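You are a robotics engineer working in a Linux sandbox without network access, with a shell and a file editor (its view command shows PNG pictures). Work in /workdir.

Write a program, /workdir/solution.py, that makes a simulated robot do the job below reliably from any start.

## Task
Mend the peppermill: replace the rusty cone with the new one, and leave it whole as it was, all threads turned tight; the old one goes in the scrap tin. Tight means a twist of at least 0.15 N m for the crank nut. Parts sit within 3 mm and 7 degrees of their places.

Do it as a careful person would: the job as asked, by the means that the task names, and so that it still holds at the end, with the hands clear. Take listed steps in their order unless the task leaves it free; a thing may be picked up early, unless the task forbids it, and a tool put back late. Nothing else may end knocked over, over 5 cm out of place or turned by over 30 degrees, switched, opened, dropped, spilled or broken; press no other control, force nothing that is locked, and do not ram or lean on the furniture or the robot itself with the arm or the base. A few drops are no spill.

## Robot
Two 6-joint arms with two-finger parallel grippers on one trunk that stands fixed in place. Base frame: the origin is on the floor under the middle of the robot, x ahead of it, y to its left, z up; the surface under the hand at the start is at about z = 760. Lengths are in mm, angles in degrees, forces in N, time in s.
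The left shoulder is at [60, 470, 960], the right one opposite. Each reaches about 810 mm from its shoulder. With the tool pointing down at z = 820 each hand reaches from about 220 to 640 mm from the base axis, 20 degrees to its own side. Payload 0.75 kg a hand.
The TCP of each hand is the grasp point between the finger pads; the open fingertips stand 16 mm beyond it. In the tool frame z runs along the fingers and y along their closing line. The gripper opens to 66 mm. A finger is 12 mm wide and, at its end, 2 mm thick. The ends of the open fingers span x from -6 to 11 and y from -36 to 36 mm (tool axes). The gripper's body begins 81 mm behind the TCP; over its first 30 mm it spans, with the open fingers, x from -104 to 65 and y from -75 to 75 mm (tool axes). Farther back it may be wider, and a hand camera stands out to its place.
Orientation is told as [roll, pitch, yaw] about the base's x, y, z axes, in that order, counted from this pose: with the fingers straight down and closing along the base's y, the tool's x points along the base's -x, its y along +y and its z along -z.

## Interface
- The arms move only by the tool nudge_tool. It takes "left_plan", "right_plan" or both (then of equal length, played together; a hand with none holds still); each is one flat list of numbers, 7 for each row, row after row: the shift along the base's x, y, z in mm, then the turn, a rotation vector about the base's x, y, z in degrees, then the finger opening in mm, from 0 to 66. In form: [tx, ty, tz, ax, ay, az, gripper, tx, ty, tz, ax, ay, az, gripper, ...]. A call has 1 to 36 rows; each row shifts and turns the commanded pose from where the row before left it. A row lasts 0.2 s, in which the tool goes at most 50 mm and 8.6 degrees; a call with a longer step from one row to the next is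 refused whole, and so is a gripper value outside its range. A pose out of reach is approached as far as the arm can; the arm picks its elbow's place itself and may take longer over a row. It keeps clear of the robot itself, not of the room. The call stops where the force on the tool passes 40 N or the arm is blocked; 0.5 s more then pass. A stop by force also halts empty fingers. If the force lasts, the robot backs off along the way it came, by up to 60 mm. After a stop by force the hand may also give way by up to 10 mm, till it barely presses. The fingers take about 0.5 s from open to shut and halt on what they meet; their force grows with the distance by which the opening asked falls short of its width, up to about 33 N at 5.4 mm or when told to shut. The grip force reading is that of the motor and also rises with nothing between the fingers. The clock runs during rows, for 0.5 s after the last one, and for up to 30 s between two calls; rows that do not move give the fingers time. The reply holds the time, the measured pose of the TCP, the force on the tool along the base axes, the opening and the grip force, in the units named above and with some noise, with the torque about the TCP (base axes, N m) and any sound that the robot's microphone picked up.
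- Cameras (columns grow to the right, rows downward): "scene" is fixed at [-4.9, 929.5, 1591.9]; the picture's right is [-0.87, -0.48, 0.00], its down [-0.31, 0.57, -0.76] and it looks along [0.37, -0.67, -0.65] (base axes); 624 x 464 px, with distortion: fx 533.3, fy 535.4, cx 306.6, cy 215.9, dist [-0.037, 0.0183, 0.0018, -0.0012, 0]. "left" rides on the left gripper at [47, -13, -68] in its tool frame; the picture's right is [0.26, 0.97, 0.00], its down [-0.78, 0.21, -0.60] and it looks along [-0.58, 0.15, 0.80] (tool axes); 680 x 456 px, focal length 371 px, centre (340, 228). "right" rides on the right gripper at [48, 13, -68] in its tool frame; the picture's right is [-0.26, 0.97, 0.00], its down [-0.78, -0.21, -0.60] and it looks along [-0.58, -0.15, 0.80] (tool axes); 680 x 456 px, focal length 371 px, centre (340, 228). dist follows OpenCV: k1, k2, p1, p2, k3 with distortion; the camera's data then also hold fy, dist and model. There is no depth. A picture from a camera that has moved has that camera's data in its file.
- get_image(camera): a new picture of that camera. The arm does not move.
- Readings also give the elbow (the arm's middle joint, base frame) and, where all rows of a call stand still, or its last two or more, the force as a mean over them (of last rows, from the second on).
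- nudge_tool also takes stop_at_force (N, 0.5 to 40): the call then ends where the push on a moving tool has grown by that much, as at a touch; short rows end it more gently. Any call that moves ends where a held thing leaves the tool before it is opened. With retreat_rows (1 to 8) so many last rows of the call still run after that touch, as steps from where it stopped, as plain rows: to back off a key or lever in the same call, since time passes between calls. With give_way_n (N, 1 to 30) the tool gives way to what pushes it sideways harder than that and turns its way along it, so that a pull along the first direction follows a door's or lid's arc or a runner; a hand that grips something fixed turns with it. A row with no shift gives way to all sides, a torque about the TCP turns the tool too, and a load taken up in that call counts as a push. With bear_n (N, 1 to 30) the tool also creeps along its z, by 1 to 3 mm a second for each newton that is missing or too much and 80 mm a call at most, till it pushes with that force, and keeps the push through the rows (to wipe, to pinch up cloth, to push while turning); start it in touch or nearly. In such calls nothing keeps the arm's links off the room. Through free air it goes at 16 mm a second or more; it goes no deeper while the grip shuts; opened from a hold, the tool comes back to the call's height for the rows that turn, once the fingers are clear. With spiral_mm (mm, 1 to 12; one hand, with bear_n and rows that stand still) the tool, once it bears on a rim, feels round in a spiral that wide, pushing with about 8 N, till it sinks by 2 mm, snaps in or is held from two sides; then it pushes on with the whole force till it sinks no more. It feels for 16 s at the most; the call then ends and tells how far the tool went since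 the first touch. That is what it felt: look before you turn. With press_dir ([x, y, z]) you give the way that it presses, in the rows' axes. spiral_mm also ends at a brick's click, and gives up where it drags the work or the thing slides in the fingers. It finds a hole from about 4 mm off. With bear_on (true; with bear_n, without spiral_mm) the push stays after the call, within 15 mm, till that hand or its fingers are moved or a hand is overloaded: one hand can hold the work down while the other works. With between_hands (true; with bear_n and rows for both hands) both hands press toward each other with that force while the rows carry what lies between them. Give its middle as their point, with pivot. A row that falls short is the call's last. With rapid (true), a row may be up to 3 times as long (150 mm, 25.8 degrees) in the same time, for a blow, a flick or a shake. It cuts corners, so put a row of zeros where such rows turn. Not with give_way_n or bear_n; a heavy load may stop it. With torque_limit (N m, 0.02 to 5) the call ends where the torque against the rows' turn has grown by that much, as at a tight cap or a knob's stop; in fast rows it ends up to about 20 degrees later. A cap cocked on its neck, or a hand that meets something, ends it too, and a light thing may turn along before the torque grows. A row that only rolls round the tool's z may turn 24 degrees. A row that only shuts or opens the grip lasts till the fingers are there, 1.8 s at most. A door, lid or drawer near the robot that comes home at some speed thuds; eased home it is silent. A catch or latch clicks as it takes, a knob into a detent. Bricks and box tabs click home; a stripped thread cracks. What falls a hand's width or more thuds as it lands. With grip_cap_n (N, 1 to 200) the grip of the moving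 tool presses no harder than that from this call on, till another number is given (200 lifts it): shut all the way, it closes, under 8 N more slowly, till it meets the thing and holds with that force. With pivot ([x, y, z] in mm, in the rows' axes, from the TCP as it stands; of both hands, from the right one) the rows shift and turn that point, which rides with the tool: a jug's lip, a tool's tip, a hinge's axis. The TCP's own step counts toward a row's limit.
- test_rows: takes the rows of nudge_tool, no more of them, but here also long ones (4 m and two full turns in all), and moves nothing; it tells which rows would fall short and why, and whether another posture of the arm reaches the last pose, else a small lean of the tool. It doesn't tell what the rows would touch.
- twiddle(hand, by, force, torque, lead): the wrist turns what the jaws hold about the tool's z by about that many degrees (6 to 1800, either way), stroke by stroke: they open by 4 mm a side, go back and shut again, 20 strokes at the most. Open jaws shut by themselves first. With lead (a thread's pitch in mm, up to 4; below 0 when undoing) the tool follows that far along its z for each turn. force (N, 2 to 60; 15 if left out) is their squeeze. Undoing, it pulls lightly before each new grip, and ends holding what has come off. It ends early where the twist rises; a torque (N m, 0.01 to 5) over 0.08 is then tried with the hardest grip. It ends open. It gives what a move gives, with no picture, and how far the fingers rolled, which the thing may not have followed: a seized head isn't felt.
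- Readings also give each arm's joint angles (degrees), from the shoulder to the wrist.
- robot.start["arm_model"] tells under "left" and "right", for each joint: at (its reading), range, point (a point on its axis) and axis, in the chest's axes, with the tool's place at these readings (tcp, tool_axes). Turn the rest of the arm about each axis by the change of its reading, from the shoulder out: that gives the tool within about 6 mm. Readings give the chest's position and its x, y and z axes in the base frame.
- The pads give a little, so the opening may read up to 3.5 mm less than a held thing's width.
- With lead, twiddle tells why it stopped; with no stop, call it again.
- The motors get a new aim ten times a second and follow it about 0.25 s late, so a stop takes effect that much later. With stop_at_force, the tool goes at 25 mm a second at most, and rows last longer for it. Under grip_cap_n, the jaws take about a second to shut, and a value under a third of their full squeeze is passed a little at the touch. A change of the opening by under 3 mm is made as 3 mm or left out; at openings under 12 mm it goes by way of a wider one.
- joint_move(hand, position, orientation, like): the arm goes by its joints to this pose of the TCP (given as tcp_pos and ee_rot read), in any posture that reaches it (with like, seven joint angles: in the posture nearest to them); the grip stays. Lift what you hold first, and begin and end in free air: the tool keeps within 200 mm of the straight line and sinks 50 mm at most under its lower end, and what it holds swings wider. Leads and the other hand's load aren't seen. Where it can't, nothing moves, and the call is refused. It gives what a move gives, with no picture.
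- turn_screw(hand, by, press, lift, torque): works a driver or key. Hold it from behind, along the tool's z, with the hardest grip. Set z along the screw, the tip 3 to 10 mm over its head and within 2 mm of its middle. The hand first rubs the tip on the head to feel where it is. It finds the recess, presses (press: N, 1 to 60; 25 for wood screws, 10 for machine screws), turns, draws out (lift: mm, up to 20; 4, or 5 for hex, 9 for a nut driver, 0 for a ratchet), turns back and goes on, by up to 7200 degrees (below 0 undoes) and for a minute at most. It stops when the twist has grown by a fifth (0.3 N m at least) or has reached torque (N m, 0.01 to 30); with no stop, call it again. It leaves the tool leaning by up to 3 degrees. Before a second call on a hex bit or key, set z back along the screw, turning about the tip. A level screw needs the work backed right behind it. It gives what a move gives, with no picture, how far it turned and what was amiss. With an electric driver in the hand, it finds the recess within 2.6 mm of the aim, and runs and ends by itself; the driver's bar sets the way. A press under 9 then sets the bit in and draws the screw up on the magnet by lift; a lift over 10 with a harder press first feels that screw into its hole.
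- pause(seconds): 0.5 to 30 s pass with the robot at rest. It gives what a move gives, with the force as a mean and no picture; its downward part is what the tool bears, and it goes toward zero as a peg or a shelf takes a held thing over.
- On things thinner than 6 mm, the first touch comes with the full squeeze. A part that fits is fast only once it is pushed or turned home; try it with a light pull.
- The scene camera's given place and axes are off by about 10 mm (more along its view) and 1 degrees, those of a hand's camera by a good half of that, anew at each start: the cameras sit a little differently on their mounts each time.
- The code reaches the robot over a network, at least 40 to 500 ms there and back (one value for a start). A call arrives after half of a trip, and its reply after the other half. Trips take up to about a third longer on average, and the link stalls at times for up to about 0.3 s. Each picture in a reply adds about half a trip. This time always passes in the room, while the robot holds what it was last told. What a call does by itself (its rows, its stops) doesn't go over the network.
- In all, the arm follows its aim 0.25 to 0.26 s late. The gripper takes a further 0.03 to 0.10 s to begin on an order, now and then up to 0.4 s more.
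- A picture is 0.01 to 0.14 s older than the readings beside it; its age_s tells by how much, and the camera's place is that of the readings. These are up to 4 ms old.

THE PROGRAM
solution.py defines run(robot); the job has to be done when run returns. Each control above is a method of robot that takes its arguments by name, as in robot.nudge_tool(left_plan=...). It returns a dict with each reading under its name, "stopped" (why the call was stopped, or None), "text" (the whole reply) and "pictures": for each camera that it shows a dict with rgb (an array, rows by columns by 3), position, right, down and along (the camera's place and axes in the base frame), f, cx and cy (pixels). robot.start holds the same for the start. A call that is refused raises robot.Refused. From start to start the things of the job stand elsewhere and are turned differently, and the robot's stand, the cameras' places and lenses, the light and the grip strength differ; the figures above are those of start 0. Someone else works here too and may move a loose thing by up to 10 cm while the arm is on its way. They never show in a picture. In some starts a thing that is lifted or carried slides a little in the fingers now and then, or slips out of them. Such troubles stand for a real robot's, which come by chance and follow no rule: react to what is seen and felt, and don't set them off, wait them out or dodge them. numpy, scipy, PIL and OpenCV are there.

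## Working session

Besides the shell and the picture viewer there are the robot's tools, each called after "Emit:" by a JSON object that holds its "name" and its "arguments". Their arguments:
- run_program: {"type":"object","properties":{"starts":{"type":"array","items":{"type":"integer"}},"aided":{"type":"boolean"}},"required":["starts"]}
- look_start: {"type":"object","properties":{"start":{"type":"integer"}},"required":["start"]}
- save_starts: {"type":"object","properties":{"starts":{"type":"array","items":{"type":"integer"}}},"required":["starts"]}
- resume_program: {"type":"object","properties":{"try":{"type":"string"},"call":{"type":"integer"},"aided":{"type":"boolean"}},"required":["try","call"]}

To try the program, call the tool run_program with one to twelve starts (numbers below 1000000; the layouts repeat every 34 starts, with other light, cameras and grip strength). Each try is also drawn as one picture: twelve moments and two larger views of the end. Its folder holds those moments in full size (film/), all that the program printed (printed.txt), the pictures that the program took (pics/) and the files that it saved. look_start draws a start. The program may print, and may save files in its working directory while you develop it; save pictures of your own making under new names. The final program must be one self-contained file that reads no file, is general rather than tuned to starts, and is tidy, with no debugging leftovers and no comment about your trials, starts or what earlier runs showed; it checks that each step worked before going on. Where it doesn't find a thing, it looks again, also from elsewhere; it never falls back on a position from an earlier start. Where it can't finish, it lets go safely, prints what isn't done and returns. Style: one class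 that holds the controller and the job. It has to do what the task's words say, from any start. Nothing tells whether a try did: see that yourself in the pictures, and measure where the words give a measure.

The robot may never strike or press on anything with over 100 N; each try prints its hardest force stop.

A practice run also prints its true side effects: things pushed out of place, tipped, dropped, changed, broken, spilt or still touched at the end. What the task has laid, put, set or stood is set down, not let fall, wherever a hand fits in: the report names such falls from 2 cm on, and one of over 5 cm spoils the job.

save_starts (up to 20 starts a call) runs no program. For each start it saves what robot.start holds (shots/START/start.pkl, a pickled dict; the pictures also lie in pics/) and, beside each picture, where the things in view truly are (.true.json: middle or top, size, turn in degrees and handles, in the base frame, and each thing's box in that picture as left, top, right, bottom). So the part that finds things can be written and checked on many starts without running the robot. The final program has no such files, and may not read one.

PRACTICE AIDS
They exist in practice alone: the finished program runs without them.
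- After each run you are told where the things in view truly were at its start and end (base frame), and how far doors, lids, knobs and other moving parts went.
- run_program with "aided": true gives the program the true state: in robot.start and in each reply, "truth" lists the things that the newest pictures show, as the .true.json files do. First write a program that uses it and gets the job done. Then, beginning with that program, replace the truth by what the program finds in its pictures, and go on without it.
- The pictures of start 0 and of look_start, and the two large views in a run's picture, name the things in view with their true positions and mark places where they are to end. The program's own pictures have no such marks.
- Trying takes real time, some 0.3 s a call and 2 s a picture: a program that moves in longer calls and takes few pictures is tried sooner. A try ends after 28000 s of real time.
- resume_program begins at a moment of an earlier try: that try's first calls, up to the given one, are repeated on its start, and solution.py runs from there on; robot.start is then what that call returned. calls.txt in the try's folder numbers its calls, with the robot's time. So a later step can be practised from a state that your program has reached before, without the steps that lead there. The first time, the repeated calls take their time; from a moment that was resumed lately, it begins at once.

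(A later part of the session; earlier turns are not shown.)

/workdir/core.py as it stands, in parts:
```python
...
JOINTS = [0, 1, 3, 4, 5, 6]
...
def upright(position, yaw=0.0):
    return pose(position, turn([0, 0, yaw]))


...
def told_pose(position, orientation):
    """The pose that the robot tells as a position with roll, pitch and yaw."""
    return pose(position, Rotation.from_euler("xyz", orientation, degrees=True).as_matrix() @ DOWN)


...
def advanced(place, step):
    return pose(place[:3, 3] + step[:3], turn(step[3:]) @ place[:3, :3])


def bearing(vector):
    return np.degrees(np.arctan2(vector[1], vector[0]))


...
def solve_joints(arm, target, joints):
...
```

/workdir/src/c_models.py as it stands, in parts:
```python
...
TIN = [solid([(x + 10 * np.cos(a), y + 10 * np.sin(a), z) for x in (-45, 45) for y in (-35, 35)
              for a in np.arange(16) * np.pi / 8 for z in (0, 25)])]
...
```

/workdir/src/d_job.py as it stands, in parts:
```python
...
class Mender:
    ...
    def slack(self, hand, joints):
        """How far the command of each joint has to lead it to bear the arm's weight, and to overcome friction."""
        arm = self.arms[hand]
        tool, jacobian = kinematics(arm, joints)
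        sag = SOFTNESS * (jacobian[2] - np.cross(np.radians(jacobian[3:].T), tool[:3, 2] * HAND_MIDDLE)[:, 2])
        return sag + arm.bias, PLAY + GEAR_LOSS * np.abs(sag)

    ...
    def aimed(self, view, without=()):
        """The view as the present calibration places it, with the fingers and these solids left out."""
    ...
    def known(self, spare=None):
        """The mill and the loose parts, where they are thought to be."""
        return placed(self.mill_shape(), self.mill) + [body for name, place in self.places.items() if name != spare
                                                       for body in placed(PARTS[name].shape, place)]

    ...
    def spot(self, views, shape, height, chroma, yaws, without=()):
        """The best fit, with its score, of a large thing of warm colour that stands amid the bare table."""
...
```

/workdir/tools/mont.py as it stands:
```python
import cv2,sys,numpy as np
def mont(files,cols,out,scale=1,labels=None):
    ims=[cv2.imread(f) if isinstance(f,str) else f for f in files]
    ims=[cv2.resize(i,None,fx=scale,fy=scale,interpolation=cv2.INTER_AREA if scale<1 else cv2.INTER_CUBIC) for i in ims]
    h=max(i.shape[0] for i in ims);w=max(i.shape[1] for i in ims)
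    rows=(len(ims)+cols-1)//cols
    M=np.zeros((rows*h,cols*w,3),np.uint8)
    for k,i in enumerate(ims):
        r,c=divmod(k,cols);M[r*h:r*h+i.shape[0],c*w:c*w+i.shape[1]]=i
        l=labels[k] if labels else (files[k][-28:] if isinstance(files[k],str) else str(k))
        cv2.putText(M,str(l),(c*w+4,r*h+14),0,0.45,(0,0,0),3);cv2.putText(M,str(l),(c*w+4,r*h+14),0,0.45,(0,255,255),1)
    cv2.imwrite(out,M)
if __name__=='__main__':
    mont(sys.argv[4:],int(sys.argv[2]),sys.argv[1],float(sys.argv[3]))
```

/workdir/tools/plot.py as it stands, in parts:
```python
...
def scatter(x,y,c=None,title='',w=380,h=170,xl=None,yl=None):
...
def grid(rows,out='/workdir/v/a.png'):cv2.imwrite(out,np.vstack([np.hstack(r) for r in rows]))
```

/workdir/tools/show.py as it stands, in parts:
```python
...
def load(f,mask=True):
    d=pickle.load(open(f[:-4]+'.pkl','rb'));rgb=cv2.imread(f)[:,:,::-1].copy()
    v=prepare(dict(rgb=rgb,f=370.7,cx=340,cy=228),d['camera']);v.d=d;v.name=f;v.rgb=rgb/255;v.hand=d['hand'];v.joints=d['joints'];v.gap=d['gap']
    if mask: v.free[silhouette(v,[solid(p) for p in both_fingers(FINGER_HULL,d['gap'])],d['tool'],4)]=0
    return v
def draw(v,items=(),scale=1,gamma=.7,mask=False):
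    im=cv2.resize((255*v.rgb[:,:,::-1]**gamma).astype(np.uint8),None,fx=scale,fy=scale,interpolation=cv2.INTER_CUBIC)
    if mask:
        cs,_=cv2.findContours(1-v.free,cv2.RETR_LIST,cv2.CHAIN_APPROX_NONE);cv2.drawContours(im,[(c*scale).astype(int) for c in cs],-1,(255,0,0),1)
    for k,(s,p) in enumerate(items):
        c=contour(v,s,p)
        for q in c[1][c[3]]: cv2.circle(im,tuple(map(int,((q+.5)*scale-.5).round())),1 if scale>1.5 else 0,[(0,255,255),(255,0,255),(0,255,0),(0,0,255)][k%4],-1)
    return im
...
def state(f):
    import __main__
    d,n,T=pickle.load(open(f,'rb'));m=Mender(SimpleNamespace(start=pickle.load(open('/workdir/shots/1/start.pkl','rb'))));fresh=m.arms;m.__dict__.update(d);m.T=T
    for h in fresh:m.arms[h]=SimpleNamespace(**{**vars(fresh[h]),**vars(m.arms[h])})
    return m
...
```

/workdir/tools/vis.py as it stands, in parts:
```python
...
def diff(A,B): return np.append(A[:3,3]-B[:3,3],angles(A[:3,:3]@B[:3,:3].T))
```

View /workdir/v/a.png

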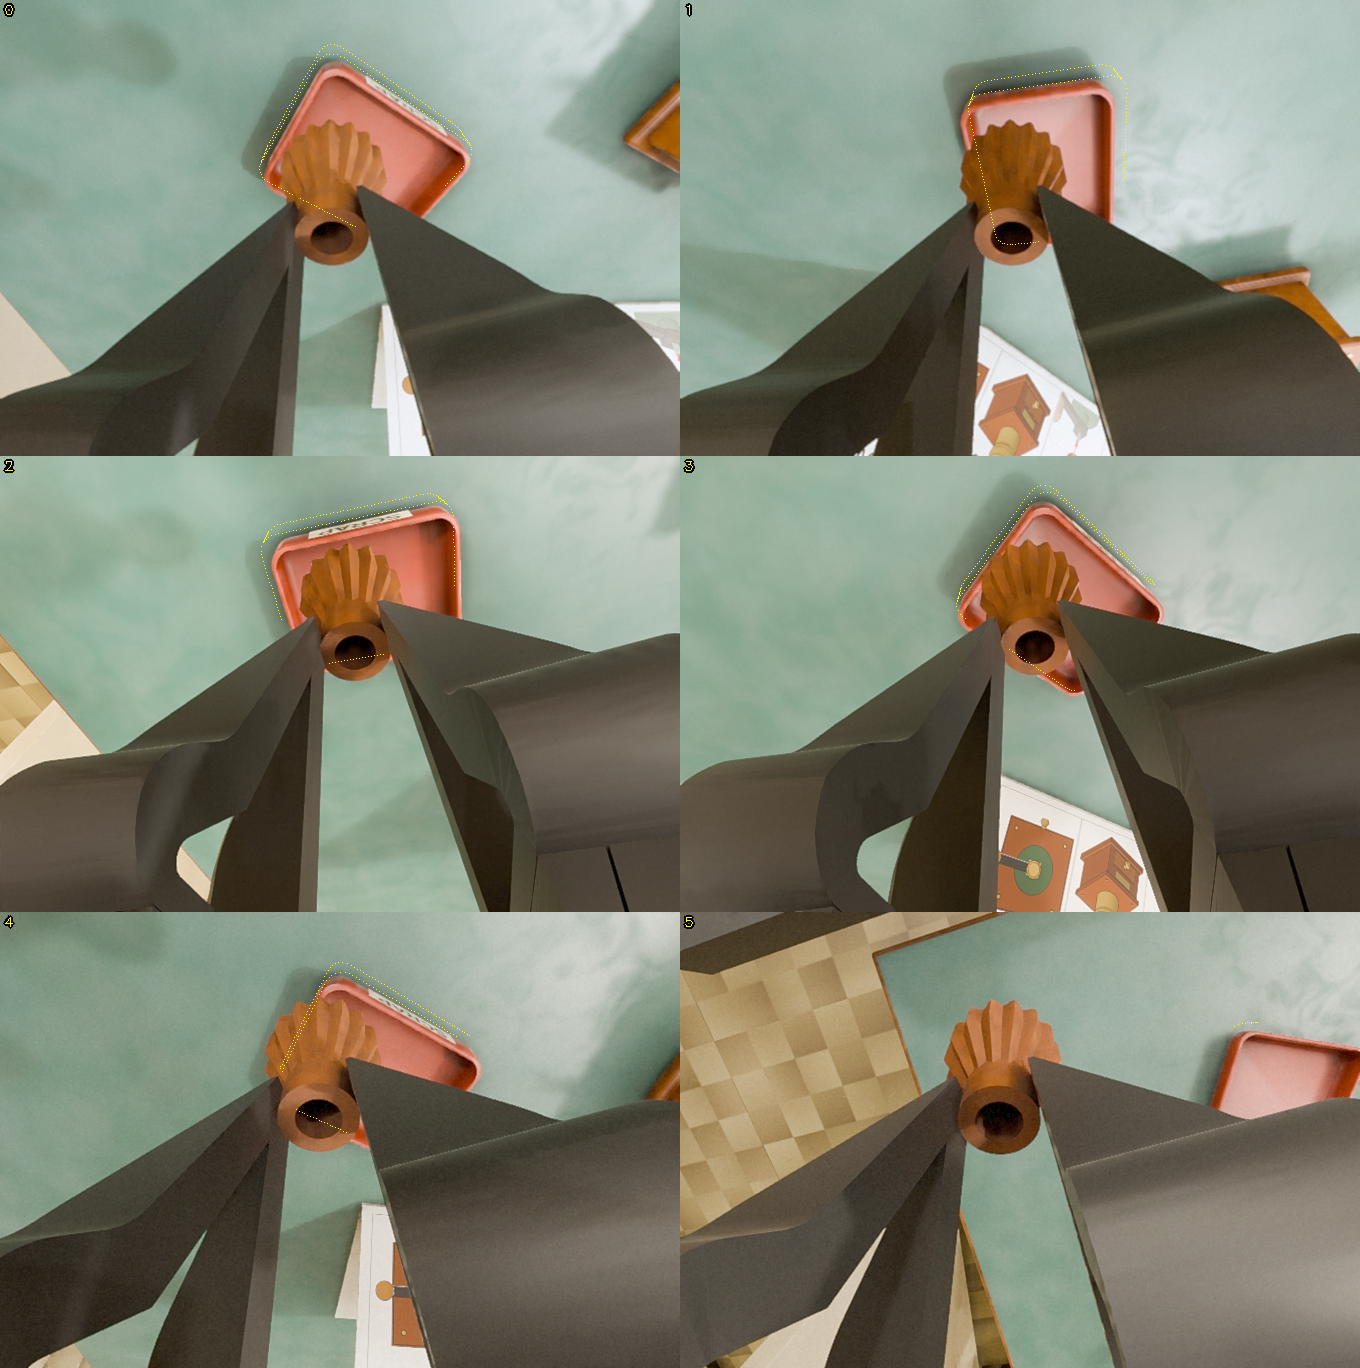

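```bash
cd /workdir && cat > tools/t2.py <<'E'
from show import *
import os
def views(run,lo,hi,m):
    out=[]
    for f in sorted(glob.glob(run+'/v*.png'),key=lambda f:int(f.split('/v')[-1][:-4])):
        n=int(f.split('/v')[-1][:-4])
        if lo<=n<=hi: out.append(load(f))
    return out
if __name__=='__main__':
  for s in sys.argv[1:]:
    run='runs/032_start'+s
    n=min(int(f.split('_')[-1][:-4]) for f in glob.glob(run+'/state_*.pkl'))
    m=state(run+'/state_%d.pkl'%n); vs=views(run,0,n,m)
    sc,tin=m.spot(vs,TIN,10,28,range(0,180,15),m.known()); print(s,n,len(vs),sc,None if tin is None else (tin[:3,3],bearing(tin[:,0])),m.T['scrap tin']['centre'], m.board is not None)
    if s=='10': mont([draw(m.aimed(v),[(TIN,upright((*m.T['scrap tin']['centre'][:2],760),m.T['scrap tin']['yaw']))]) for v in vs if v.hand=='right'],3,'v/a.png',.6)
E
python3 tools/t2.py 0 2 4 8 9 10; grep -vE "mill  |shaft nut|nut  " runs/032_start9/log.txt | sed 's/  */ /g' | cut -c1-120 | grep -A28 "closed lid" | tail -50
```

```text
0 38 17 0.5286575679416038 (array([ 469.91, -164.5 ,  751.42]), np.float64(54.58764515393601)) [457.0, -158.0, 772.0] True
2 38 17 0.5924000649796096 (array([ 521.19, -223.04,  748.32]), np.float64(89.5029569226867)) [507.0, -222.0, 772.0] True
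4 38 17 0.6804377323414176 (array([ 524.88, -231.36,  747.74]), np.float64(91.45101897575671)) [533.0, -218.0, 772.0] True
8 38 17 0.6008163899358717 (array([ 514.99, -214.49,  755.31]), np.float64(89.44256839952583)) [517.0, -203.0, 772.0] True
9 38 17 0.6029018719543335 (array([ 461.56, -213.75,  757.65]), np.float64(97.69187264995315)) [470.0, -204.0, 772.0] True
10 38 17 0.5559791474084558 (array([ 425.03, -102.94,  757.25]), np.float64(66.65545739868921)) [419.0, -100.0, 772.0] True
== saved 285 {'old cone': 0.0}
#295 closed old cone 0.00 err [ 0.9 -0.7 1.2 0.2 -0.4 -0.1] F [-0.1, 0.1, 0.9] gap 17.1
#299 grip old cone 0.37 [ 0.2 -0. 2. -0.4 -1.2 -9.6]
#301 grip old cone 0.38 [-0.1 0. -0. 0.1 0.1 0.3]
#304 down old cone 0.00 err [0.7 0.8 0.3 0.2 0.2 0.2] F [-8.1, 13.4, 5.2] gap 17.1
== saved 307 {}
#313 examine old cone 0.32 [358.9 1.9 760.5] yaw -136 tilt 2
#316 hover old cone 0.37 [357.2 1. 761.2] yaw -137 tilt 0
#322 closed old cone 0.00 err [-0.8 -0.9 1. -0.5 0.5 0.1] F [-7.4, -11.9, -0.3] gap 17.1
#324 grip old cone 0.40 [ 1.1 -0.8 0.2 -0.3 -0. 9.3]
#328 tin 0.39 [ 463.2 -213.1 758. ] yaw 97 tilt 2
#330 grip old cone 0.39 [ 0. 0. 0.1 0. -0.2 -0. ]
#334 down old cone 3.72 err [ 1.4 1.3 3.6 0.2 -0.4 0.2] F [2.7, 2.4, 13.4] gap 17.1
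#342 examine old cone 0.30 [ 467.5 -211.2 766.8] yaw -1 tilt 2
#346 tin 0.49 [ 464.2 -213.3 757.4] yaw 98 tilt 4
== saved 346 {}
#352 examine new cone 0.27 [356.9 421.1 759.9] yaw -110 tilt 1
#355 hover new cone 0.24 [355.9 420.9 761. ] yaw -110 tilt 0
#361 closed new cone 0.00 err [ 0.1 -0.1 0.4 -0.2 0.3 0.2] F [1.4, -1.8, -0.5] gap 17.1
#363 grip new cone 0.37 [-0.2 -0.6 1. -0.2 -0.8 -0.8]
--
#434 closed lid 0.00 err [-0.8 0.8 1. -0.3 0.4 -0.2] F [-6.5, 1.7, -1.0] gap 18.6
#436 grip lid 0.61 [ 0.3 0.2 -0.2 -0. 0. -1. ]
#438 grip lid 0.63 [-0. 0. 0. -0.1 0. -0.2]
#443 aimed lid 0.00 err [ 0.4 0.4 1.4 -0.3 -0.1 0.2] F [5.7, -4.4, 1.5] gap 18.6
#448 lowered lid 0.00 err [0. 0.2 0.8 0. 0. 0.1] F [0.1, 0.0, 0.6] gap 18.6
#453 shaft lid 0.53 [-0.2 0.6 -0.9 -0.4 -0.3 -0. ]
#453 shaft lid 0.56 [-0.1 0.1 -0.6 -0. -0. -0. ]
== saved 453 {'new cone': 0.0, 'hopper': 0.0, 'lid': 0.0}
#458 examine crank 0.43 [346.8 267.3 757.7] yaw -130 tilt 1
#461 hover crank 0.44 [346.7 267.8 757.5] yaw -130 tilt 0
#472 closed crank 0.00 err [ 0.5 -0.8 -0.3 -0.3 -0.2 0.2] F [-3.5, 2.1, 1.6] gap 19.2
#474 grip crank 0.53 [ 0.9 -0.4 1.1 0.9 0.5 -0.6]
#476 grip crank 0.57 [-0.1 -0.1 -0. -0.4 0.8 0.2]
#480 aimed crank 0.00 err [-0.2 0.3 0.3 -0.2 0.5 -0.1] F [2.7, -2.1, -2.4] gap 19.2
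#483 lowered crank 0.00 err [0.2 1.3 0.2 0.1 0. 0.2] F [0.7, -0.4, 3.1] gap 19.2
#488 shaft crank 0.23 [ 0.2 0.4 1.8 3.4 -1.9 -1.1]
#488 TROUBLE the crank is not on its seat
== saved 488 
#492 shaft crank 0.46 [ 0.4 0.1 1. 9.9 -3.2 -0.3]
#492 shaft crank 0.21 [ 0.1 0.1 1.4 6.2 -1.8 -0.7]
== saved 494 {'new cone': 0.0, 'hopper': 0.0, 'lid': 0.0}
#499 examine crank 0.38 [471.2 112.8 772.4] yaw -116 tilt 102
#499 examine crank 0.38 [426.1 120.2 918.7] yaw -114 tilt 8
#499 examine crank 0.37 [425.3 120.6 922.8] yaw -113 tilt 13
#499 examine crank 0.32 [426.5 120.5 917.6] yaw -114 tilt 5
#507 examine crank 0.28 [420.7 274.1 768.6] yaw 120 tilt 54
#511 examine crank 0.06 [418.4 -43.8 796.3] yaw -94 tilt 8
#515 examine crank 0.16 [ 382.7 -152.8 792.6] yaw 0 tilt 87
#527 examine crank 0.26 [422.5 274. 769.7] yaw 118 tilt 83
```

View /workdir/v/a.png

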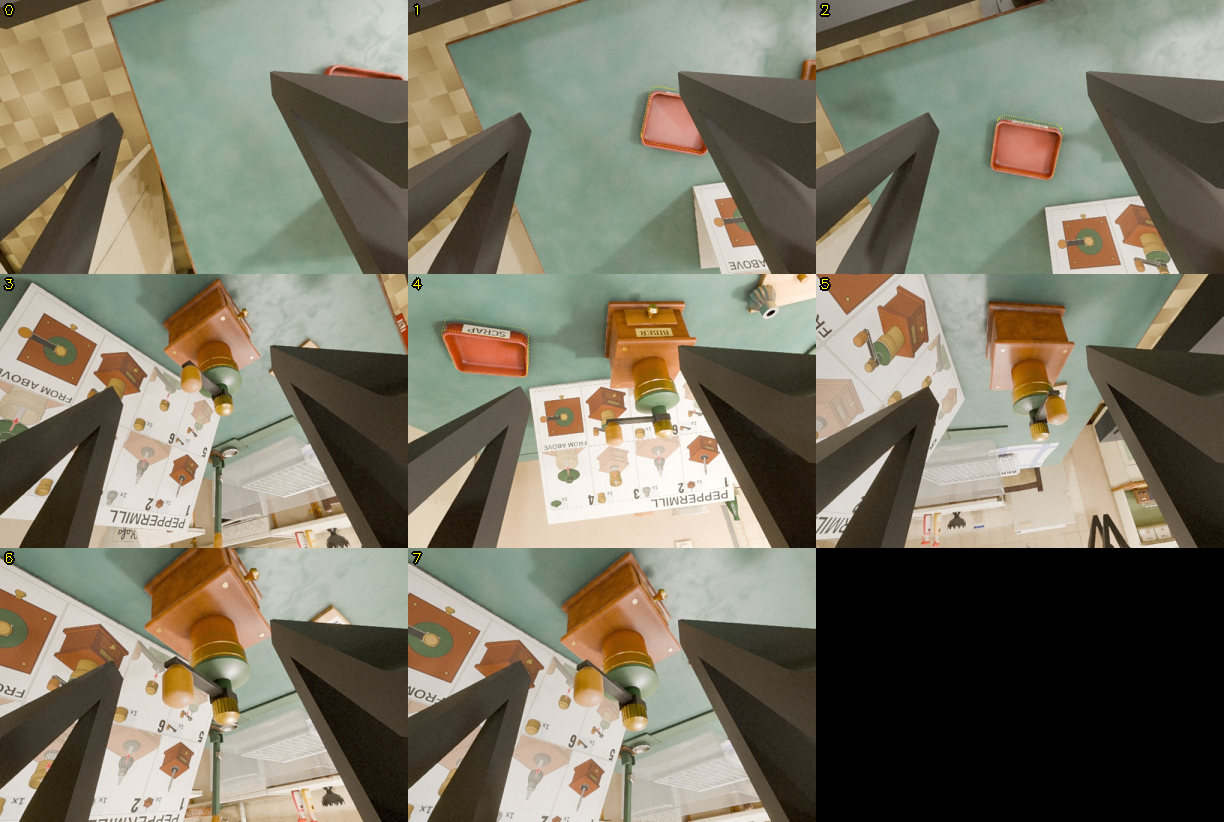

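View /workdir/runs/032_start9/film.png

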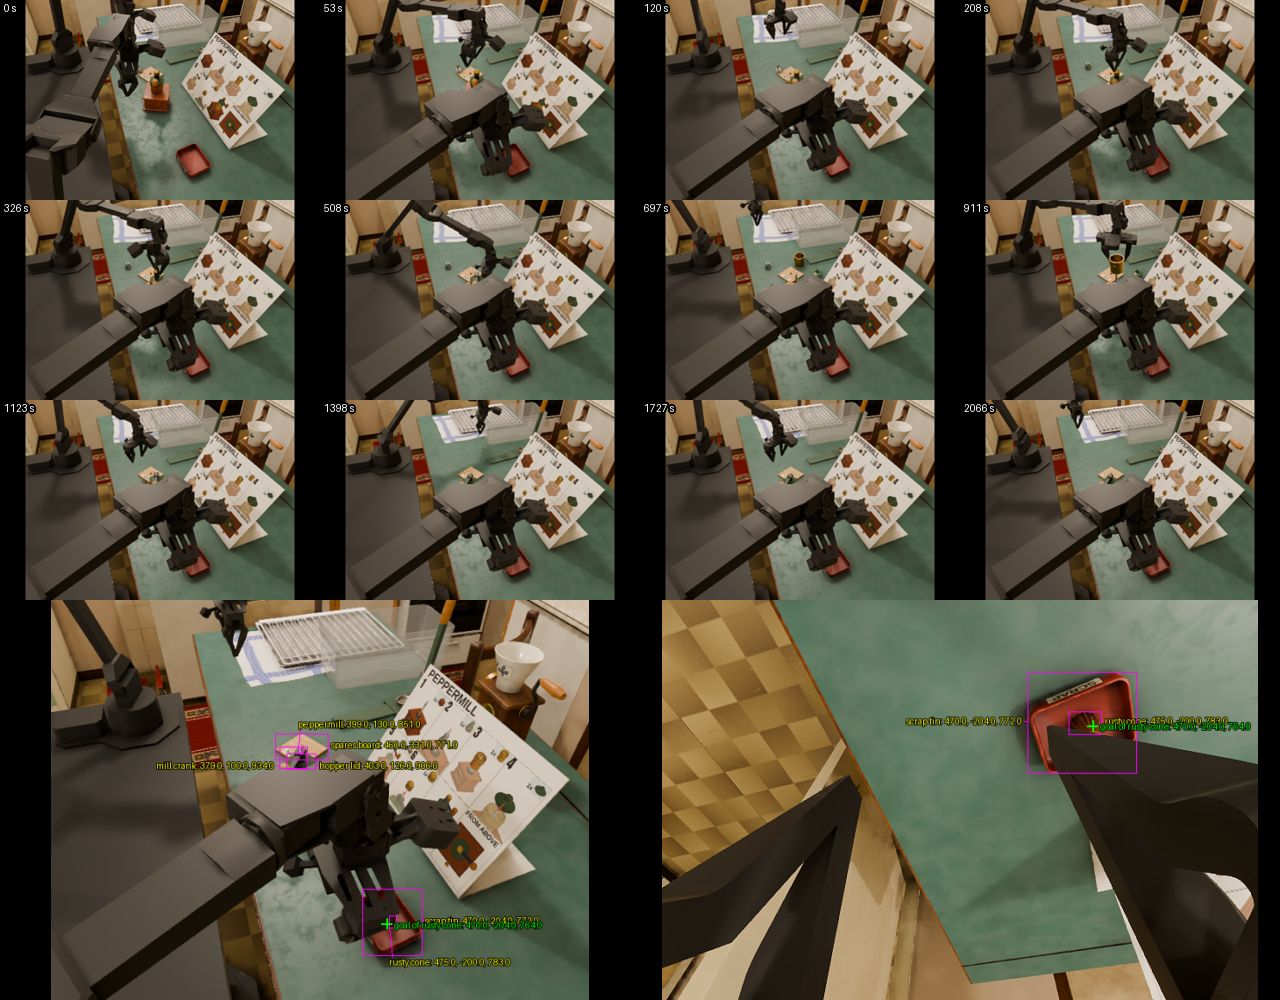

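```bash
cd /workdir && grep -E "examine|TROUBLE|  #" runs/032_start9/log.txt | sed 's/  */ /g' | cut -c1-90 | tail -75 | awk '!s[$2 $5 $6]++' | head -50; python3 - <<'E'
import pickle,numpy as np
c=pickle.load(open('runs/032_start9/calls.pkl','rb'))
last={}
for n,k,a,r in c:
    for t in r.get('truth',[]):
        if 'centre' in t:
            p=np.array(t['centre'])
            if t['name'] in last and np.linalg.norm(p-last[t['name']][1])>4 and n>480: print(last[t['name']][0],n,t['name'],last[t['name']][1],p)
            last[t['name']]=n,p
print({k:v[1].tolist() for k,v in last.items()})
E
```

```text
#48 examine new cone 0.28 [408.9 359.6 767. ] yaw -151 tilt 28
#53 examine new cone 0.29 [409.1 359.7 767.4] yaw -151 tilt 28
#313 examine old cone 0.32 [358.9 1.9 760.5] yaw -136 tilt 2
#342 examine old cone 0.30 [ 467.5 -211.2 766.8] yaw -1 tilt 2
#352 examine new cone 0.27 [356.9 421.1 759.9] yaw -110 tilt 1
#382 examine hopper 0.14 [544. 400.7 781.2] yaw -61 tilt 85
#390 examine hopper 0.65 [510.1 454.7 759.3] yaw 3 tilt 0
#421 examine lid 0.49 [597.4 291.9 758.7] yaw -89 tilt 0
#458 examine crank 0.43 [346.8 267.3 757.7] yaw -130 tilt 1
#488 TROUBLE the crank is not on its seat
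#499 examine crank 0.38 [471.2 112.8 772.4] yaw -116 tilt 102
#499 examine crank 0.38 [426.1 120.2 918.7] yaw -114 tilt 8
#499 examine crank 0.37 [425.3 120.6 922.8] yaw -113 tilt 13
#499 examine crank 0.32 [426.5 120.5 917.6] yaw -114 tilt 5
#507 examine crank 0.28 [420.7 274.1 768.6] yaw 120 tilt 54
#511 examine crank 0.06 [418.4 -43.8 796.3] yaw -94 tilt 8
#515 examine crank 0.16 [ 382.7 -152.8 792.6] yaw 0 tilt 87
#527 examine crank 0.26 [422.5 274. 769.7] yaw 118 tilt 83
#531 examine crank 0.30 [319.4 106.1 777.1] yaw -47 tilt 71
#535 examine crank 0.24 [322.9 105.9 770.5] yaw -47 tilt 72
#535 TROUBLE the crank was not found
#552 examine crank 0.24 [481.6 383.9 771.5] yaw -61 tilt 80
#556 examine crank 0.22 [455.5 384.2 767.6] yaw -151 tilt 83
#560 examine crank 0.23 [450.2 259.2 765.3] yaw 29 tilt 68
#577 examine crank 0.27 [404.8 338.3 758.9] yaw -60 tilt 4
#581 examine crank 0.13 [455.6 251. 766.7] yaw 33 tilt 108
#598 examine crank 0.28 [438.3 257.4 763.2] yaw 120 tilt 85
#602 examine crank 0.10 [681.3 571.8 772.1] yaw 172 tilt 86
#606 examine crank 0.28 [386.6 351.3 760.8] yaw -61 tilt 80
#623 examine crank 0.24 [451.1 257.6 762.9] yaw 31 tilt 63
#627 examine crank 0.22 [448.3 378.1 770.4] yaw -152 tilt 69
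#631 examine crank 0.25 [482.4 381.8 772. ] yaw -61 tilt 79
#648 examine crank 0.29 [437.2 260. 752.1] yaw 120 tilt 88
#652 examine crank 0.30 [384.8 351. 761.6] yaw -61 tilt 94
#656 examine crank 0.16 [412.5 300.5 767.9] yaw -60 tilt 98
#673 examine crank 0.28 [389.1 330.3 768.9] yaw -61 tilt 55
#677 examine crank 0.17 [651.6 448.2 776.5] yaw -174 tilt 80
#694 examine crank 0.32 [395.3 332.3 777.7] yaw -60 tilt 87
#694 examine crank 0.27 [424.4 274. 751. ] yaw 120 tilt 86
#698 examine crank 0.22 [484.3 382.3 763. ] yaw -59 tilt 79
#702 examine crank 0.17 [413.3 297.7 764.5] yaw -60 tilt 100
#719 examine crank 0.28 [404.9 338.4 758.4] yaw -60 tilt 5
#723 examine crank 0.20 [408. 307. 763.] yaw -60 tilt 98
#740 examine crank 0.33 [395.6 333.6 761.7] yaw -61 tilt 85
#740 examine crank 0.30 [432.5 267.1 764.6] yaw 120 tilt 88
#744 examine crank 0.23 [453.2 386.8 785.6] yaw -147 tilt 71
#761 examine crank 0.35 [396. 331.7 770.5] yaw -60 tilt 87
#761 examine crank 0.26 [425.4 267. 768. ] yaw 121 tilt 53
#765 examine crank 0.25 [412.6 302.9 767.3] yaw -64 tilt 96
#769 examine crank 0.26 [456.8 383.4 771.1] yaw -151 tilt 69
480 481 mill crank [417.  96. 968.] [418.  97. 958.]
481 482 mill crank [418.  97. 958.] [417.  98. 942.]
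484 485 mill crank [417.  97. 938.] [417.  96. 934.]
509 510 peppermill [425. 131. 851.] [399. 130. 851.]
509 510 new cone [431. 128. 863.] [403. 125. 863.]
509 510 brass hopper [431. 128. 868.] [403. 125. 868.]
509 510 hopper lid [430. 129. 906.] [403. 126. 906.]
509 510 mill crank [417.  96. 934.] [378. 100. 934.]
550 599 crisper box [775. 656. 846.] [839. 685. 846.]
542 599 tea towel [500. 909. 761.] [524. 903. 761.]
599 599 wire fridge shelf [745. 966. 782.] [730. 971. 772.]
599 600 wire fridge shelf [730. 971. 772.] [745. 966. 782.]
600 600 wire fridge shelf [745. 966. 782.] [730. 971. 772.]
{'peppermill': [399.0, 130.0, 851.0], 'new cone': [403.0, 125.0, 863.0], 'brass hopper': [403.0, 125.0, 868.0], 'hopper lid': [403.0, 126.0, 906.0], 'mill crank': [379.0, 100.0, 934.0], 'crank nut': [520.0, 238.0, 770.0], 'spares board': [460.0, 331.0, 771.0], 'scrap tin': [470.0, -204.0, 772.0], 'peppermill leaflet': [705.0, 19.0, 893.0], 'nutcracker': [757.0, 443.0, 789.0], 'rusty cone': [475.0, -200.0, 783.0], 'nutcracker lever': [896.0, 460.0, 960.0], 'crisper box': [838.0, 684.0, 846.0], 'coffee mill crank': [950.0, 86.0, 997.0], 'tea towel': [524.0, 903.0, 761.0], 'wire fridge shelf': [730.0, 971.0, 772.0]}
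```

```bash
cd /workdir && cat > tools/moved.py <<'E'
import pickle,numpy as np,sys
c=pickle.load(open(sys.argv[1]+'/calls.pkl','rb'))
names=sys.argv[2].split(','); thr=float(sys.argv[3]); lo=int(sys.argv[4]) if len(sys.argv)>4 else 0; hi=int(sys.argv[5]) if len(sys.argv)>5 else 1e9
last={}
for n,k,a,r in c:
    for t in r.get('truth',[]):
        if 'centre' in t and t['name'] in names:
            p=np.array(t['centre']+[t['yaw'],t['tilt']])
            if t['name'] not in last or np.linalg.norm(p-last[t['name']])>thr:
                if lo<=n<=hi: print(n,t['name'],p.astype(int))
                last[t['name']]=p
E
python3 tools/moved.py runs/032_start4 "brass hopper" 12 0 250; python3 tools/moved.py runs/032_start4 "peppermill" 5; sed 's/  */ /g' runs/032_start4/log.txt | cut -c1-110 | grep -vE "shaft nut" | sed -n 8,42p
```

```text
1 brass hopper [460  98 868 -77   0]
89 brass hopper [456  98 868  37   0]
161 brass hopper [448 108 868  42   0]
1 peppermill [454  97 851 -77   0]
89 peppermill [459  93 851  37   0]
105 peppermill [458  97 852  40   0]
150 peppermill [454 101 851  41   0]
173 peppermill [450 106 851  43   0]
615 peppermill [455 105 852  41   0]
666 peppermill [452 110 851  39   0]
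#69 grip new cone 0.37 [ 0.1 -0.3 -1. -2.3 1.4 -1.4]
#73 down new cone 0.00 err [ 1.6 -2.7 -0.4 -0.3 -0.3 -0.2] F [0.3, -1.9, 4.7] gap 18.4
== saved 76 {'old cone': 0.0, 'hopper': 0.0, 'lid': 0.0, 'crank': 0.0, 'nut': 0.0}
#79 mill 0.71 [-0.7 0.6 -0. 0.2 0.2 0. ]
#86 mill 0.67 [-1.5 1.2 -0.3 -0.1 0. -0.1]
#88 nut -0.48 err [ 0.2 -0.5 -5.8 0.3 0.2 0.5] F [5.0, -5.0, -0.1] gap 22.7
#94 mill 0.52 [-4.2 -0.6 0.1 -0. -0. 23.5]
#104 nut -0.28 err [-2.4 0.5 -0.5 0.4 0.6 -0.1] F [-5.1, 4.3, -0.4] gap 21.2
#110 mill 0.49 [-2.2 3.5 0. -0.1 -0.1 3.2]
#117 nut -0.02 err [-1.6 0.8 -1.9 0.7 0.2 -0.3] F [4.7, -3.3, -0.4] gap 21.2
#123 mill 0.53 [-0.5 0.9 -0.2 -0.2 -0.1 0.4]
#133 nut 1.21 err [ 0.4 -0.1 -1.3 -0.1 -0.4 0. ] F [10.0, -9.1, 2.0] gap 21.2
#139 mill 0.53 [-1.2 0.5 0.1 -0.1 -0. 0.1]
#149 nut 1.75 err [-0.7 0.5 -1.2 0.2 -0.1 -0.1] F [12.1, -13.0, 2.6] gap 21.2
#155 mill 0.52 [-0.9 1.8 0.1 -0.1 -0.1 1.1]
#160 nut 2.44 err [ 0.1 0.4 -2.9 -0. -0.4 -0.3] F [9.9, -8.9, 0.7] gap 21.2
#166 mill 0.53 [-1.6 1.9 0.2 -0.1 -0.1 0.5]
#172 nut 3.16 err [-0.4 0.4 -0.1 0.2 0. -0.2] F [8.6, -8.1, 0.1] gap 21.2
#178 mill 0.54 [-1.8 1.9 -0.1 -0. -0.1 1.6]
#186 nut 4.77 err [-0.7 0.5 0.4 0.1 0.3 -0.1] F [-0.7, 1.2, -0.2] gap 21.4
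#192 mill 0.55 [-0. 0.6 0.4 -0. -0.1 0.5]
#199 nut 4.87 err [ 0.8 0.3 0.9 -0.2 0.2 -0.1] F [9.4, -9.5, 2.7] gap 21.6
#205 mill 0.55 [ 0.5 0.1 -0.2 0.2 0. 0. ]
#215 nut 5.36 err [-0.2 0.6 1.7 -0.1 0.3 -0.2] F [8.9, -9.1, 4.4] gap 21.6
== saved 220 {'old cone': 0.0, 'hopper': 0.0, 'lid': 0.0, 'crank': 0.0, 'nut': 6.0}
#223 mill 0.68 [ 0.6 -0.7 -0.1 0.3 0.3 0.2]
#232 closed nut 0.00 err [ 0.9 -0. 0.7 -0.1 -0. 0.1] F [6.9, -6.8, 3.4] gap 21.8
#234 mill 0.70 [-0.7 0.4 0.2 0.1 0.1 0.1]
#236 grip nut 0.64 [ 0.4 0.5 -0.9 0.8 0.2 0. ]
#238 grip nut 0.63 [ 0. -0. 0.1 0. -0.2 -0. ]
#241 down nut 0.00 err [ 1.1 1. -1.3 -0.1 -0.1 0.1] F [-3.0, 1.6, 4.7] gap 21.8
== saved 244 {'old cone': 0.0, 'hopper': 0.0, 'lid': 0.0, 'crank': 0.0}
#247 mill 0.71 [-0.4 0.2 -0.2 0.2 0. -0.1]
#262 closed crank 0.00 err [ 2. -0.2 2.3 -0.2 -0.2 0.2] F [-0.5, 0.5, -0.9] gap 19.6
#264 mill 0.72 [ 0.4 0.7 -0.1 0.1 -0.1 0.2]
```

```bash
cd /workdir && sed 's/  */ /g' runs/032_start10/log.txt | cut -c1-130 | grep -B8 -A8 "left the tool" | head -40;  python3 tools/moved.py runs/032_start10 "new cone,crank nut" 5 800
```

```text
#860 down old cone 3.05 err [ 1.1 0.9 2.8 0.2 -0.2 -0.1] F [-2.4, -3.1, 12.8] gap 17.1
#868 examine old cone 0.39 [ 427. -100.7 765.9] yaw -123 tilt 1
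#872 tin 0.55 [ 424.2 -102.4 759.5] yaw 66 tilt 3
== saved 872 {}
#878 examine new cone 0.29 [398.8 316.9 769.5] yaw 99 tilt 2
#881 hover new cone 0.37 [397.2 317.4 770.9] yaw 98 tilt 0
#887 closed new cone 0.00 err [-0.4 0.2 0.4 0. 0.3 -0.2] F [0.6, -0.4, -0.8] gap 17.9
#889 grip new cone 0.53 [ 1.1 -0.7 0. 0.6 -0.8 0.6]
 #890 nudge_tool ['heard: thud', 'stopped in row 6 (left hand): the held thing left the tool; the commanded pose is now the measur
#891 TROUBLE stopped in row 6 (left hand): the held thing left the tool; the commanded pose is now the measured one
== saved 891 
#897 mill 0.53 [-0.1 0.1 0. 0. 0. -0. ]
== saved 897 {}
#902 examine new cone 0.14 [374.1 321.7 773.7] yaw 99 tilt 47
#910 examine new cone 0.32 [533.3 234.7 778.4] yaw 121 tilt 104
#910 TROUBLE the hand cannot get at the new cone
== saved 910 
#914 mill 0.53 [-0. 0.1 0. 0. -0. 0. ]
888 new cone [396 318 804 -70   1]
890 new cone [542 259 774  89 106]
890 crank nut [505 256 770 -52   0]
891 new cone [547 244 774 -14 105]
```

```bash
cd /workdir && awk -F'[# ]' '$2>78 && $2<135' runs/032_start4/settle.txt | sed 's/  */ /g' | cut -c1-120; python3 - <<'E'
import pickle
c=pickle.load(open('runs/032_start4/calls.pkl','rb'))
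for n,k,a,r in c:
  if 79<n<94:
    print(n,k[:6],len(a.get('left_plan',[]))//7,r.get('left_tcp_pos'),r.get('left_joint angles'),r.get('left_ft_force'),r.get('left_moment'),r.get('left_finger_gap'),r.get('left_grip_force'))
E
```

```text
#80 0 [-0.1 1.5 -0.5 0.2 0. -0.1] [-0.0, -0.31, 0.38, 0.03, 0.0, 0.02]
#81 1 [ 2. -1.4 0.7 -0.5 -0.4 -0.2] [-0.0, -0.31, 0.38, 0.03, 0.0, 0.02]
#82 2 [ 0.2 -0.1 3.9 -0.1 0.1 -0.2] [-0.0, -0.31, 0.01, 0.03, 0.0, 0.02]
#86 0 [ 0.2 0.6 1.3 -0.1 0. -0.5] [-0.0, -0.31, 0.01, 0.03, 0.0, -0.2]
#94 0 [-2.4 -0.6 -6.1 0.5 0.5 -0.4] [-0.0, -0.31, 0.01, 0.03, 0.0, -0.2]
#95 1 [ 1.6 -1.9 3.7 -0.5 -0.7 -0.2] [-0.0, -0.31, 0.01, 0.03, 0.0, -0.2]
#96 2 [ 1. -1.5 2.4 -0.3 -0.5 -0.2] [-0.0, -0.31, -0.57, 0.03, 0.0, -0.2]
#97 3 [-1.6 1.6 -3.9 0.5 0.3 -0.1] [-0.0, -0.31, -0.43, 0.03, 0.0, -0.2]
#98 4 [-1. 0.1 0.9 0.1 0.1 -0.2] [-0.0, -0.31, -0.43, 0.03, 0.07, -0.2]
#99 5 [-0.3 0.8 -0.4 0.3 -0. -0.1] [-0.0, -0.31, -0.43, 0.03, 0.07, -0.2]
#100 6 [-1.1 0.7 -2.3 0.3 0.2 -0.1] [-0.0, -0.31, -0.41, 0.03, 0.07, -0.2]
#101 7 [-0.6 -0.3 -2.1 0. 0.1 -0.1] [-0.0, -0.31, -0.04, 0.03, 0.07, -0.2]
#110 0 [-1.7 2.8 -2. 0.1 0.3 0.1] [-0.0, -0.31, -0.04, 0.03, 0.07, -0.2]
#111 1 [-1.3 1.4 -2.3 0.1 0.6 0.2] [-0.0, -0.42, 0.6, 0.03, 0.07, -0.2]
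#112 2 [ 1.4 -1. 3.8 -0.7 -0.3 0.2] [-0.0, -0.42, 0.6, 0.03, 0.07, -0.2]
#113 3 [ 0.7 -0.3 1.8 -0.5 -0.1 0.2] [-0.0, -0.42, 0.21, 0.03, 0.07, -0.2]
#114 4 [-0.1 -0.4 3.3 -0.4 0.1 0.2] [-0.0, -0.42, 0.16, 0.03, 0.18, -0.2]
#115 5 [ 0.3 -0.5 -0.5 -0.4 0.1 0.2] [-0.0, -0.42, 0.06, 0.03, 0.18, -0.2]
#123 0 [ 1.1 -0. 0.5 -0.2 -0. 0.1] [-0.0, -0.42, -0.14, 0.03, 0.18, -0.2]
#124 1 [ 1.1 -1.1 3. -0.5 -0.2 0.3] [-0.0, -0.42, -0.14, 0.03, 0.18, -0.2]
#125 2 [-0.2 0.3 -3.4 -0.1 0.2 0.3] [-0.0, -0.42, -0.14, 0.03, -0.17, -0.2]
#126 3 [-1.5 1.5 -2.5 0.2 0.6 0. ] [-0.0, -0.42, 0.43, 0.03, -0.17, -0.2]
#127 4 [ 1.1 -1. 3.1 -0.4 -0.1 -0. ] [-0.0, -0.42, 0.27, 0.03, -0.17, -0.2]
#128 5 [-1.1 1.2 -1.4 0.2 0.6 0. ] [-0.0, -0.42, 0.27, 0.03, -0.17, -0.2]
#129 6 [-0.1 0.4 -1.7 -0.1 0.2 0. ] [-0.0, -0.42, 0.27, 0.03, -0.17, -0.2]
#130 7 [ 0.1 -1. 1.9 -0.4 0.1 -0. ] [-0.0, -0.42, 0.27, 0.03, -0.17, -0.2]
80 nudge_ 3 [459.9, 93.9, 973.6] [44.3, 43.7, 0.0, 39.1, -3.0, 96.9, 1.6] [13.9, -14.7, 2.7] [0.03, 0.07, -0.04] 38.3 0.0
81 nudge_ 6 [457.8, 96.8, 972.4] [44.3, 43.3, 0.0, 40.1, -3.2, 97.1, 1.6] [4.0, -4.1, -2.1] [-0.04, -0.1, -0.04] 38.3 0.0
82 nudge_ 6 [459.7, 95.5, 969.3] [44.3, 43.3, 0.0, 40.8, -3.3, 95.9, 1.6] [6.2, -6.0, 1.5] [0.0, -0.07, -0.04] 38.3 0.1
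83 nudge_ 4 [460.3, 95.1, 959.7] [44.3, 43.0, 0.0, 43.1, -3.3, 93.6, 1.6] [13.7, -13.6, 2.5] [0.06, 0.06, -0.1] 38.3 0.1
84 nudge_ 4 [459.7, 94.8, 950.9] [44.3, 43.0, 0.0, 44.9, -3.1, 92.1, 1.6] [-0.6, 0.4, -1.3] [-0.07, -0.04, 0.03] 38.3 0.0
85 nudge_ 21 [460.0, 94.9, 949.3] [44.3, 42.9, 0.0, 45.3, -3.2, 91.7, -133.1] [1.3, -1.4, -1.2] [-0.07, -0.07, 0.1] 38.3 0.1
86 get_im 0 None None None None None None
87 nudge_ 1 [459.4, 95.2, 945.8] [44.3, 42.9, 0.0, 46.0, -3.2, 91.1, -133.1] [12.4, -13.1, 1.7] [0.04, 0.08, 0.12] 38.3 0.0
88 nudge_ 2 [459.2, 95.8, 945.1] [44.3, 42.8, 0.0, 46.2, -3.2, 91.2, -133.1] [5.0, -5.0, -0.1] [-0.09, -0.01, 0.0] 22.7 28.5
89 nudge_ 14 [456.0, 96.3, 946.8] [44.5, 42.6, 0.0, 46.4, -3.1, 91.7, 135.9] [-4.2, 2.7, -1.0] [-0.15, -0.17, -0.13] 21.2 27.9
90 nudge_ 1 [456.0, 96.3, 946.8] [44.5, 42.6, 0.0, 46.4, -3.1, 91.7, 136.2] [7.4, -6.7, 0.1] [-0.09, 0.01, 0.14] 21.2 28.0
91 nudge_ 2 [456.4, 96.0, 946.8] [44.5, 42.6, 0.0, 46.4, -3.1, 91.6, 136.0] [6.8, -7.9, 1.3] [0.04, 0.08, 0.16] 38.3 0.0
92 nudge_ 36 [460.0, 95.1, 956.7] [44.3, 41.8, 0.0, 45.8, -3.2, 91.2, -126.1] [4.5, -5.7, -1.1] [-0.04, -0.05, 0.12] 38.3 0.1
93 nudge_ 3 [459.2, 95.5, 957.1] [44.3, 41.8, 0.0, 45.8, -3.1, 91.5, -133.5] [2.4, -3.7, -0.9] [0.0, 0.02, 0.12] 38.3 0.1
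```

```bash
cd /workdir && cat tools/lag.py | head -60; cat tools/plot.py | head -30
```

```text
import sys; sys.path.insert(0,'tools')
from geo import *
def ik(M,ch,q,T):
    q=np.array(q,float)
    for _ in range(6): q+=np.linalg.solve(jac(M,ch,q),diff(T,chain(M,ch,q)[0]))
    return q
for run,s in(('005_start1',1),('006_start1',1),('006_start3',3)):
    st=pickle.load(open(f'shots/{s}/start.pkl','rb'));M=st['arm_model']['left'];ch=st['chest position']
    L=[l for l in pickle.load(open(f'runs/{run}/log.pkl','rb')) if l['h']=='left'];prev=None;print(run)
    for i,l in enumerate(L[:(26 if run[2]=="5" else 36)]):
        q0=np.array(l['left_joint angles'])[JOINTS];q=ik(M,ch,q0,toolpose(l,'left'))
        qc=ik(M,ch,q0,pose(l['cp'],Rotation.from_euler('xyz',l['cr'],degrees=True).as_matrix()@DOWN))
        if prev is not None and l['tag']!='pause' and (run[2]=='6' or i%2): print(q[:3].round(),'move',(q-prev).round(1),'lag',(qc-q).round(2))
        prev=q
import cv2,numpy as np
COL=[(200,80,0),(0,120,255),(0,160,0),(0,0,220),(180,0,180),(60,80,140),(200,200,0),(90,90,90)]
def scatter(x,y,c=None,title='',w=380,h=170,xl=None,yl=None):
    im=np.full((h,w,3),255,np.uint8);x=np.asarray(x,float);y=np.asarray(y,float);c=np.zeros(len(x),int) if c is None else c
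    xl=xl or (x.min()-1e-6,x.max()+1e-6);yl=yl or (y.min()-.05,y.max()+.05)
    P=lambda a,b:(int(35+(a-xl[0])/(xl[1]-xl[0])*(w-42)),int(h-14-(b-yl[0])/(yl[1]-yl[0])*(h-20)))
    for ax,l in enumerate((xl,yl)):
        st=min((s*10.**e for e in range(-2,4) for s in (1,2,5)),key=lambda s:abs(np.log((l[1]-l[0])/s/5)))
        for v in np.arange(np.ceil(l[0]/st)*st,l[1],st):
            a,b=(P(v,yl[0]),P(v,yl[1])) if ax==0 else (P(xl[0],v),P(xl[1],v));cv2.line(im,a,b,(215,215,215))
            cv2.putText(im,'%g'%round(v,3),(a[0]-8,h-2) if ax==0 else (1,a[1]+4),0,.35,(0,0,0))
    for a,b,k in zip(x,y,c):cv2.circle(im,P(a,b),2,COL[int(k)%8],-1)
    cv2.putText(im,title,(40,12),0,.4,(0,0,0));return im
def grid(rows,out='/workdir/v/a.png'):cv2.imwrite(out,np.vstack([np.hstack(r) for r in rows]))
```

```bash
cd /workdir && cat > tools/fr.py <<'E'
from show import *
from plot import *
import os
def dataset(run,hand='left'):
    f=run+'/fr_%s.pkl'%hand
    if os.path.exists(f): return pickle.load(open(f,'rb'))
    m=Mender(SimpleNamespace(start=pickle.load(open('/workdir/shots/1/start.pkl','rb')))); A=m.arms[hand]
    C=None;out=[];q=None
    for n,k,a,r in pickle.load(open(run+'/calls.pkl','rb')):
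        if k=='get_image': continue
        q1=solve_joints(A,told_pose(r[hand+'_tcp_pos'],r[hand+'_ee_rot']),np.array(r[hand+'_joint angles'])[JOINTS])
        if k=='joint_move' and a['hand']==hand: C=told_pose(a['position'],a['orientation'])
        elif hand+'_plan' in a and C is not None:
            rows=np.reshape(a[hand+'_plan'],(-1,7)); cs=[solve_joints(A,C,q)]
            for row in rows: C=advanced(C,row[:6]); cs.append(solve_joints(A,C,cs[-1]))
            if not r['stopped']: out.append(dict(n=n,q0=q,q1=q1,cs=np.array(cs),gap=rows[-1,6],sag=m.slack(hand,q1)[0],t=r['t'],F=r[hand+'_ft_force']))
        q=q1
    pickle.dump(out,open(f,'wb'));return out
if __name__=='__main__':
  rows=[]
  for s in sys.argv[1:]:
    D=dataset('runs/'+s); row=[]
    for j in (0,1,2,3,4):
        X=[];Y=[];Cc=[]
        for d in D:
            dc=np.diff(d['cs'][:,j]); mv=d['q1'][j]-d['q0'][j]
            if d['gap']==0 or np.abs(dc[-2:]).max()>.02 or len(dc)<3: continue
            if (dc>.03).any() and (dc<-.03).any(): continue
            X.append(np.clip(mv,-3,3));Y.append(d['cs'][-1,j]-d['q1'][j]-d['sag'][j]);Cc.append(int(abs(d['sag'][j])/.25) if j<3 else 0)
        row.append(scatter(X,Y,Cc,'%s j%d'%(s[4:],j),w=300,h=200,xl=(-3.1,3.1),yl=(-1.6,1.6) if j in (1,2) else (-.8,.8)))
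    rows.append(row)
  grid(rows)
E
python3 tools/fr.py 032_start0 032_start2 032_start4 032_start8 032_start9 032_start10
```

```text
(no output)
```

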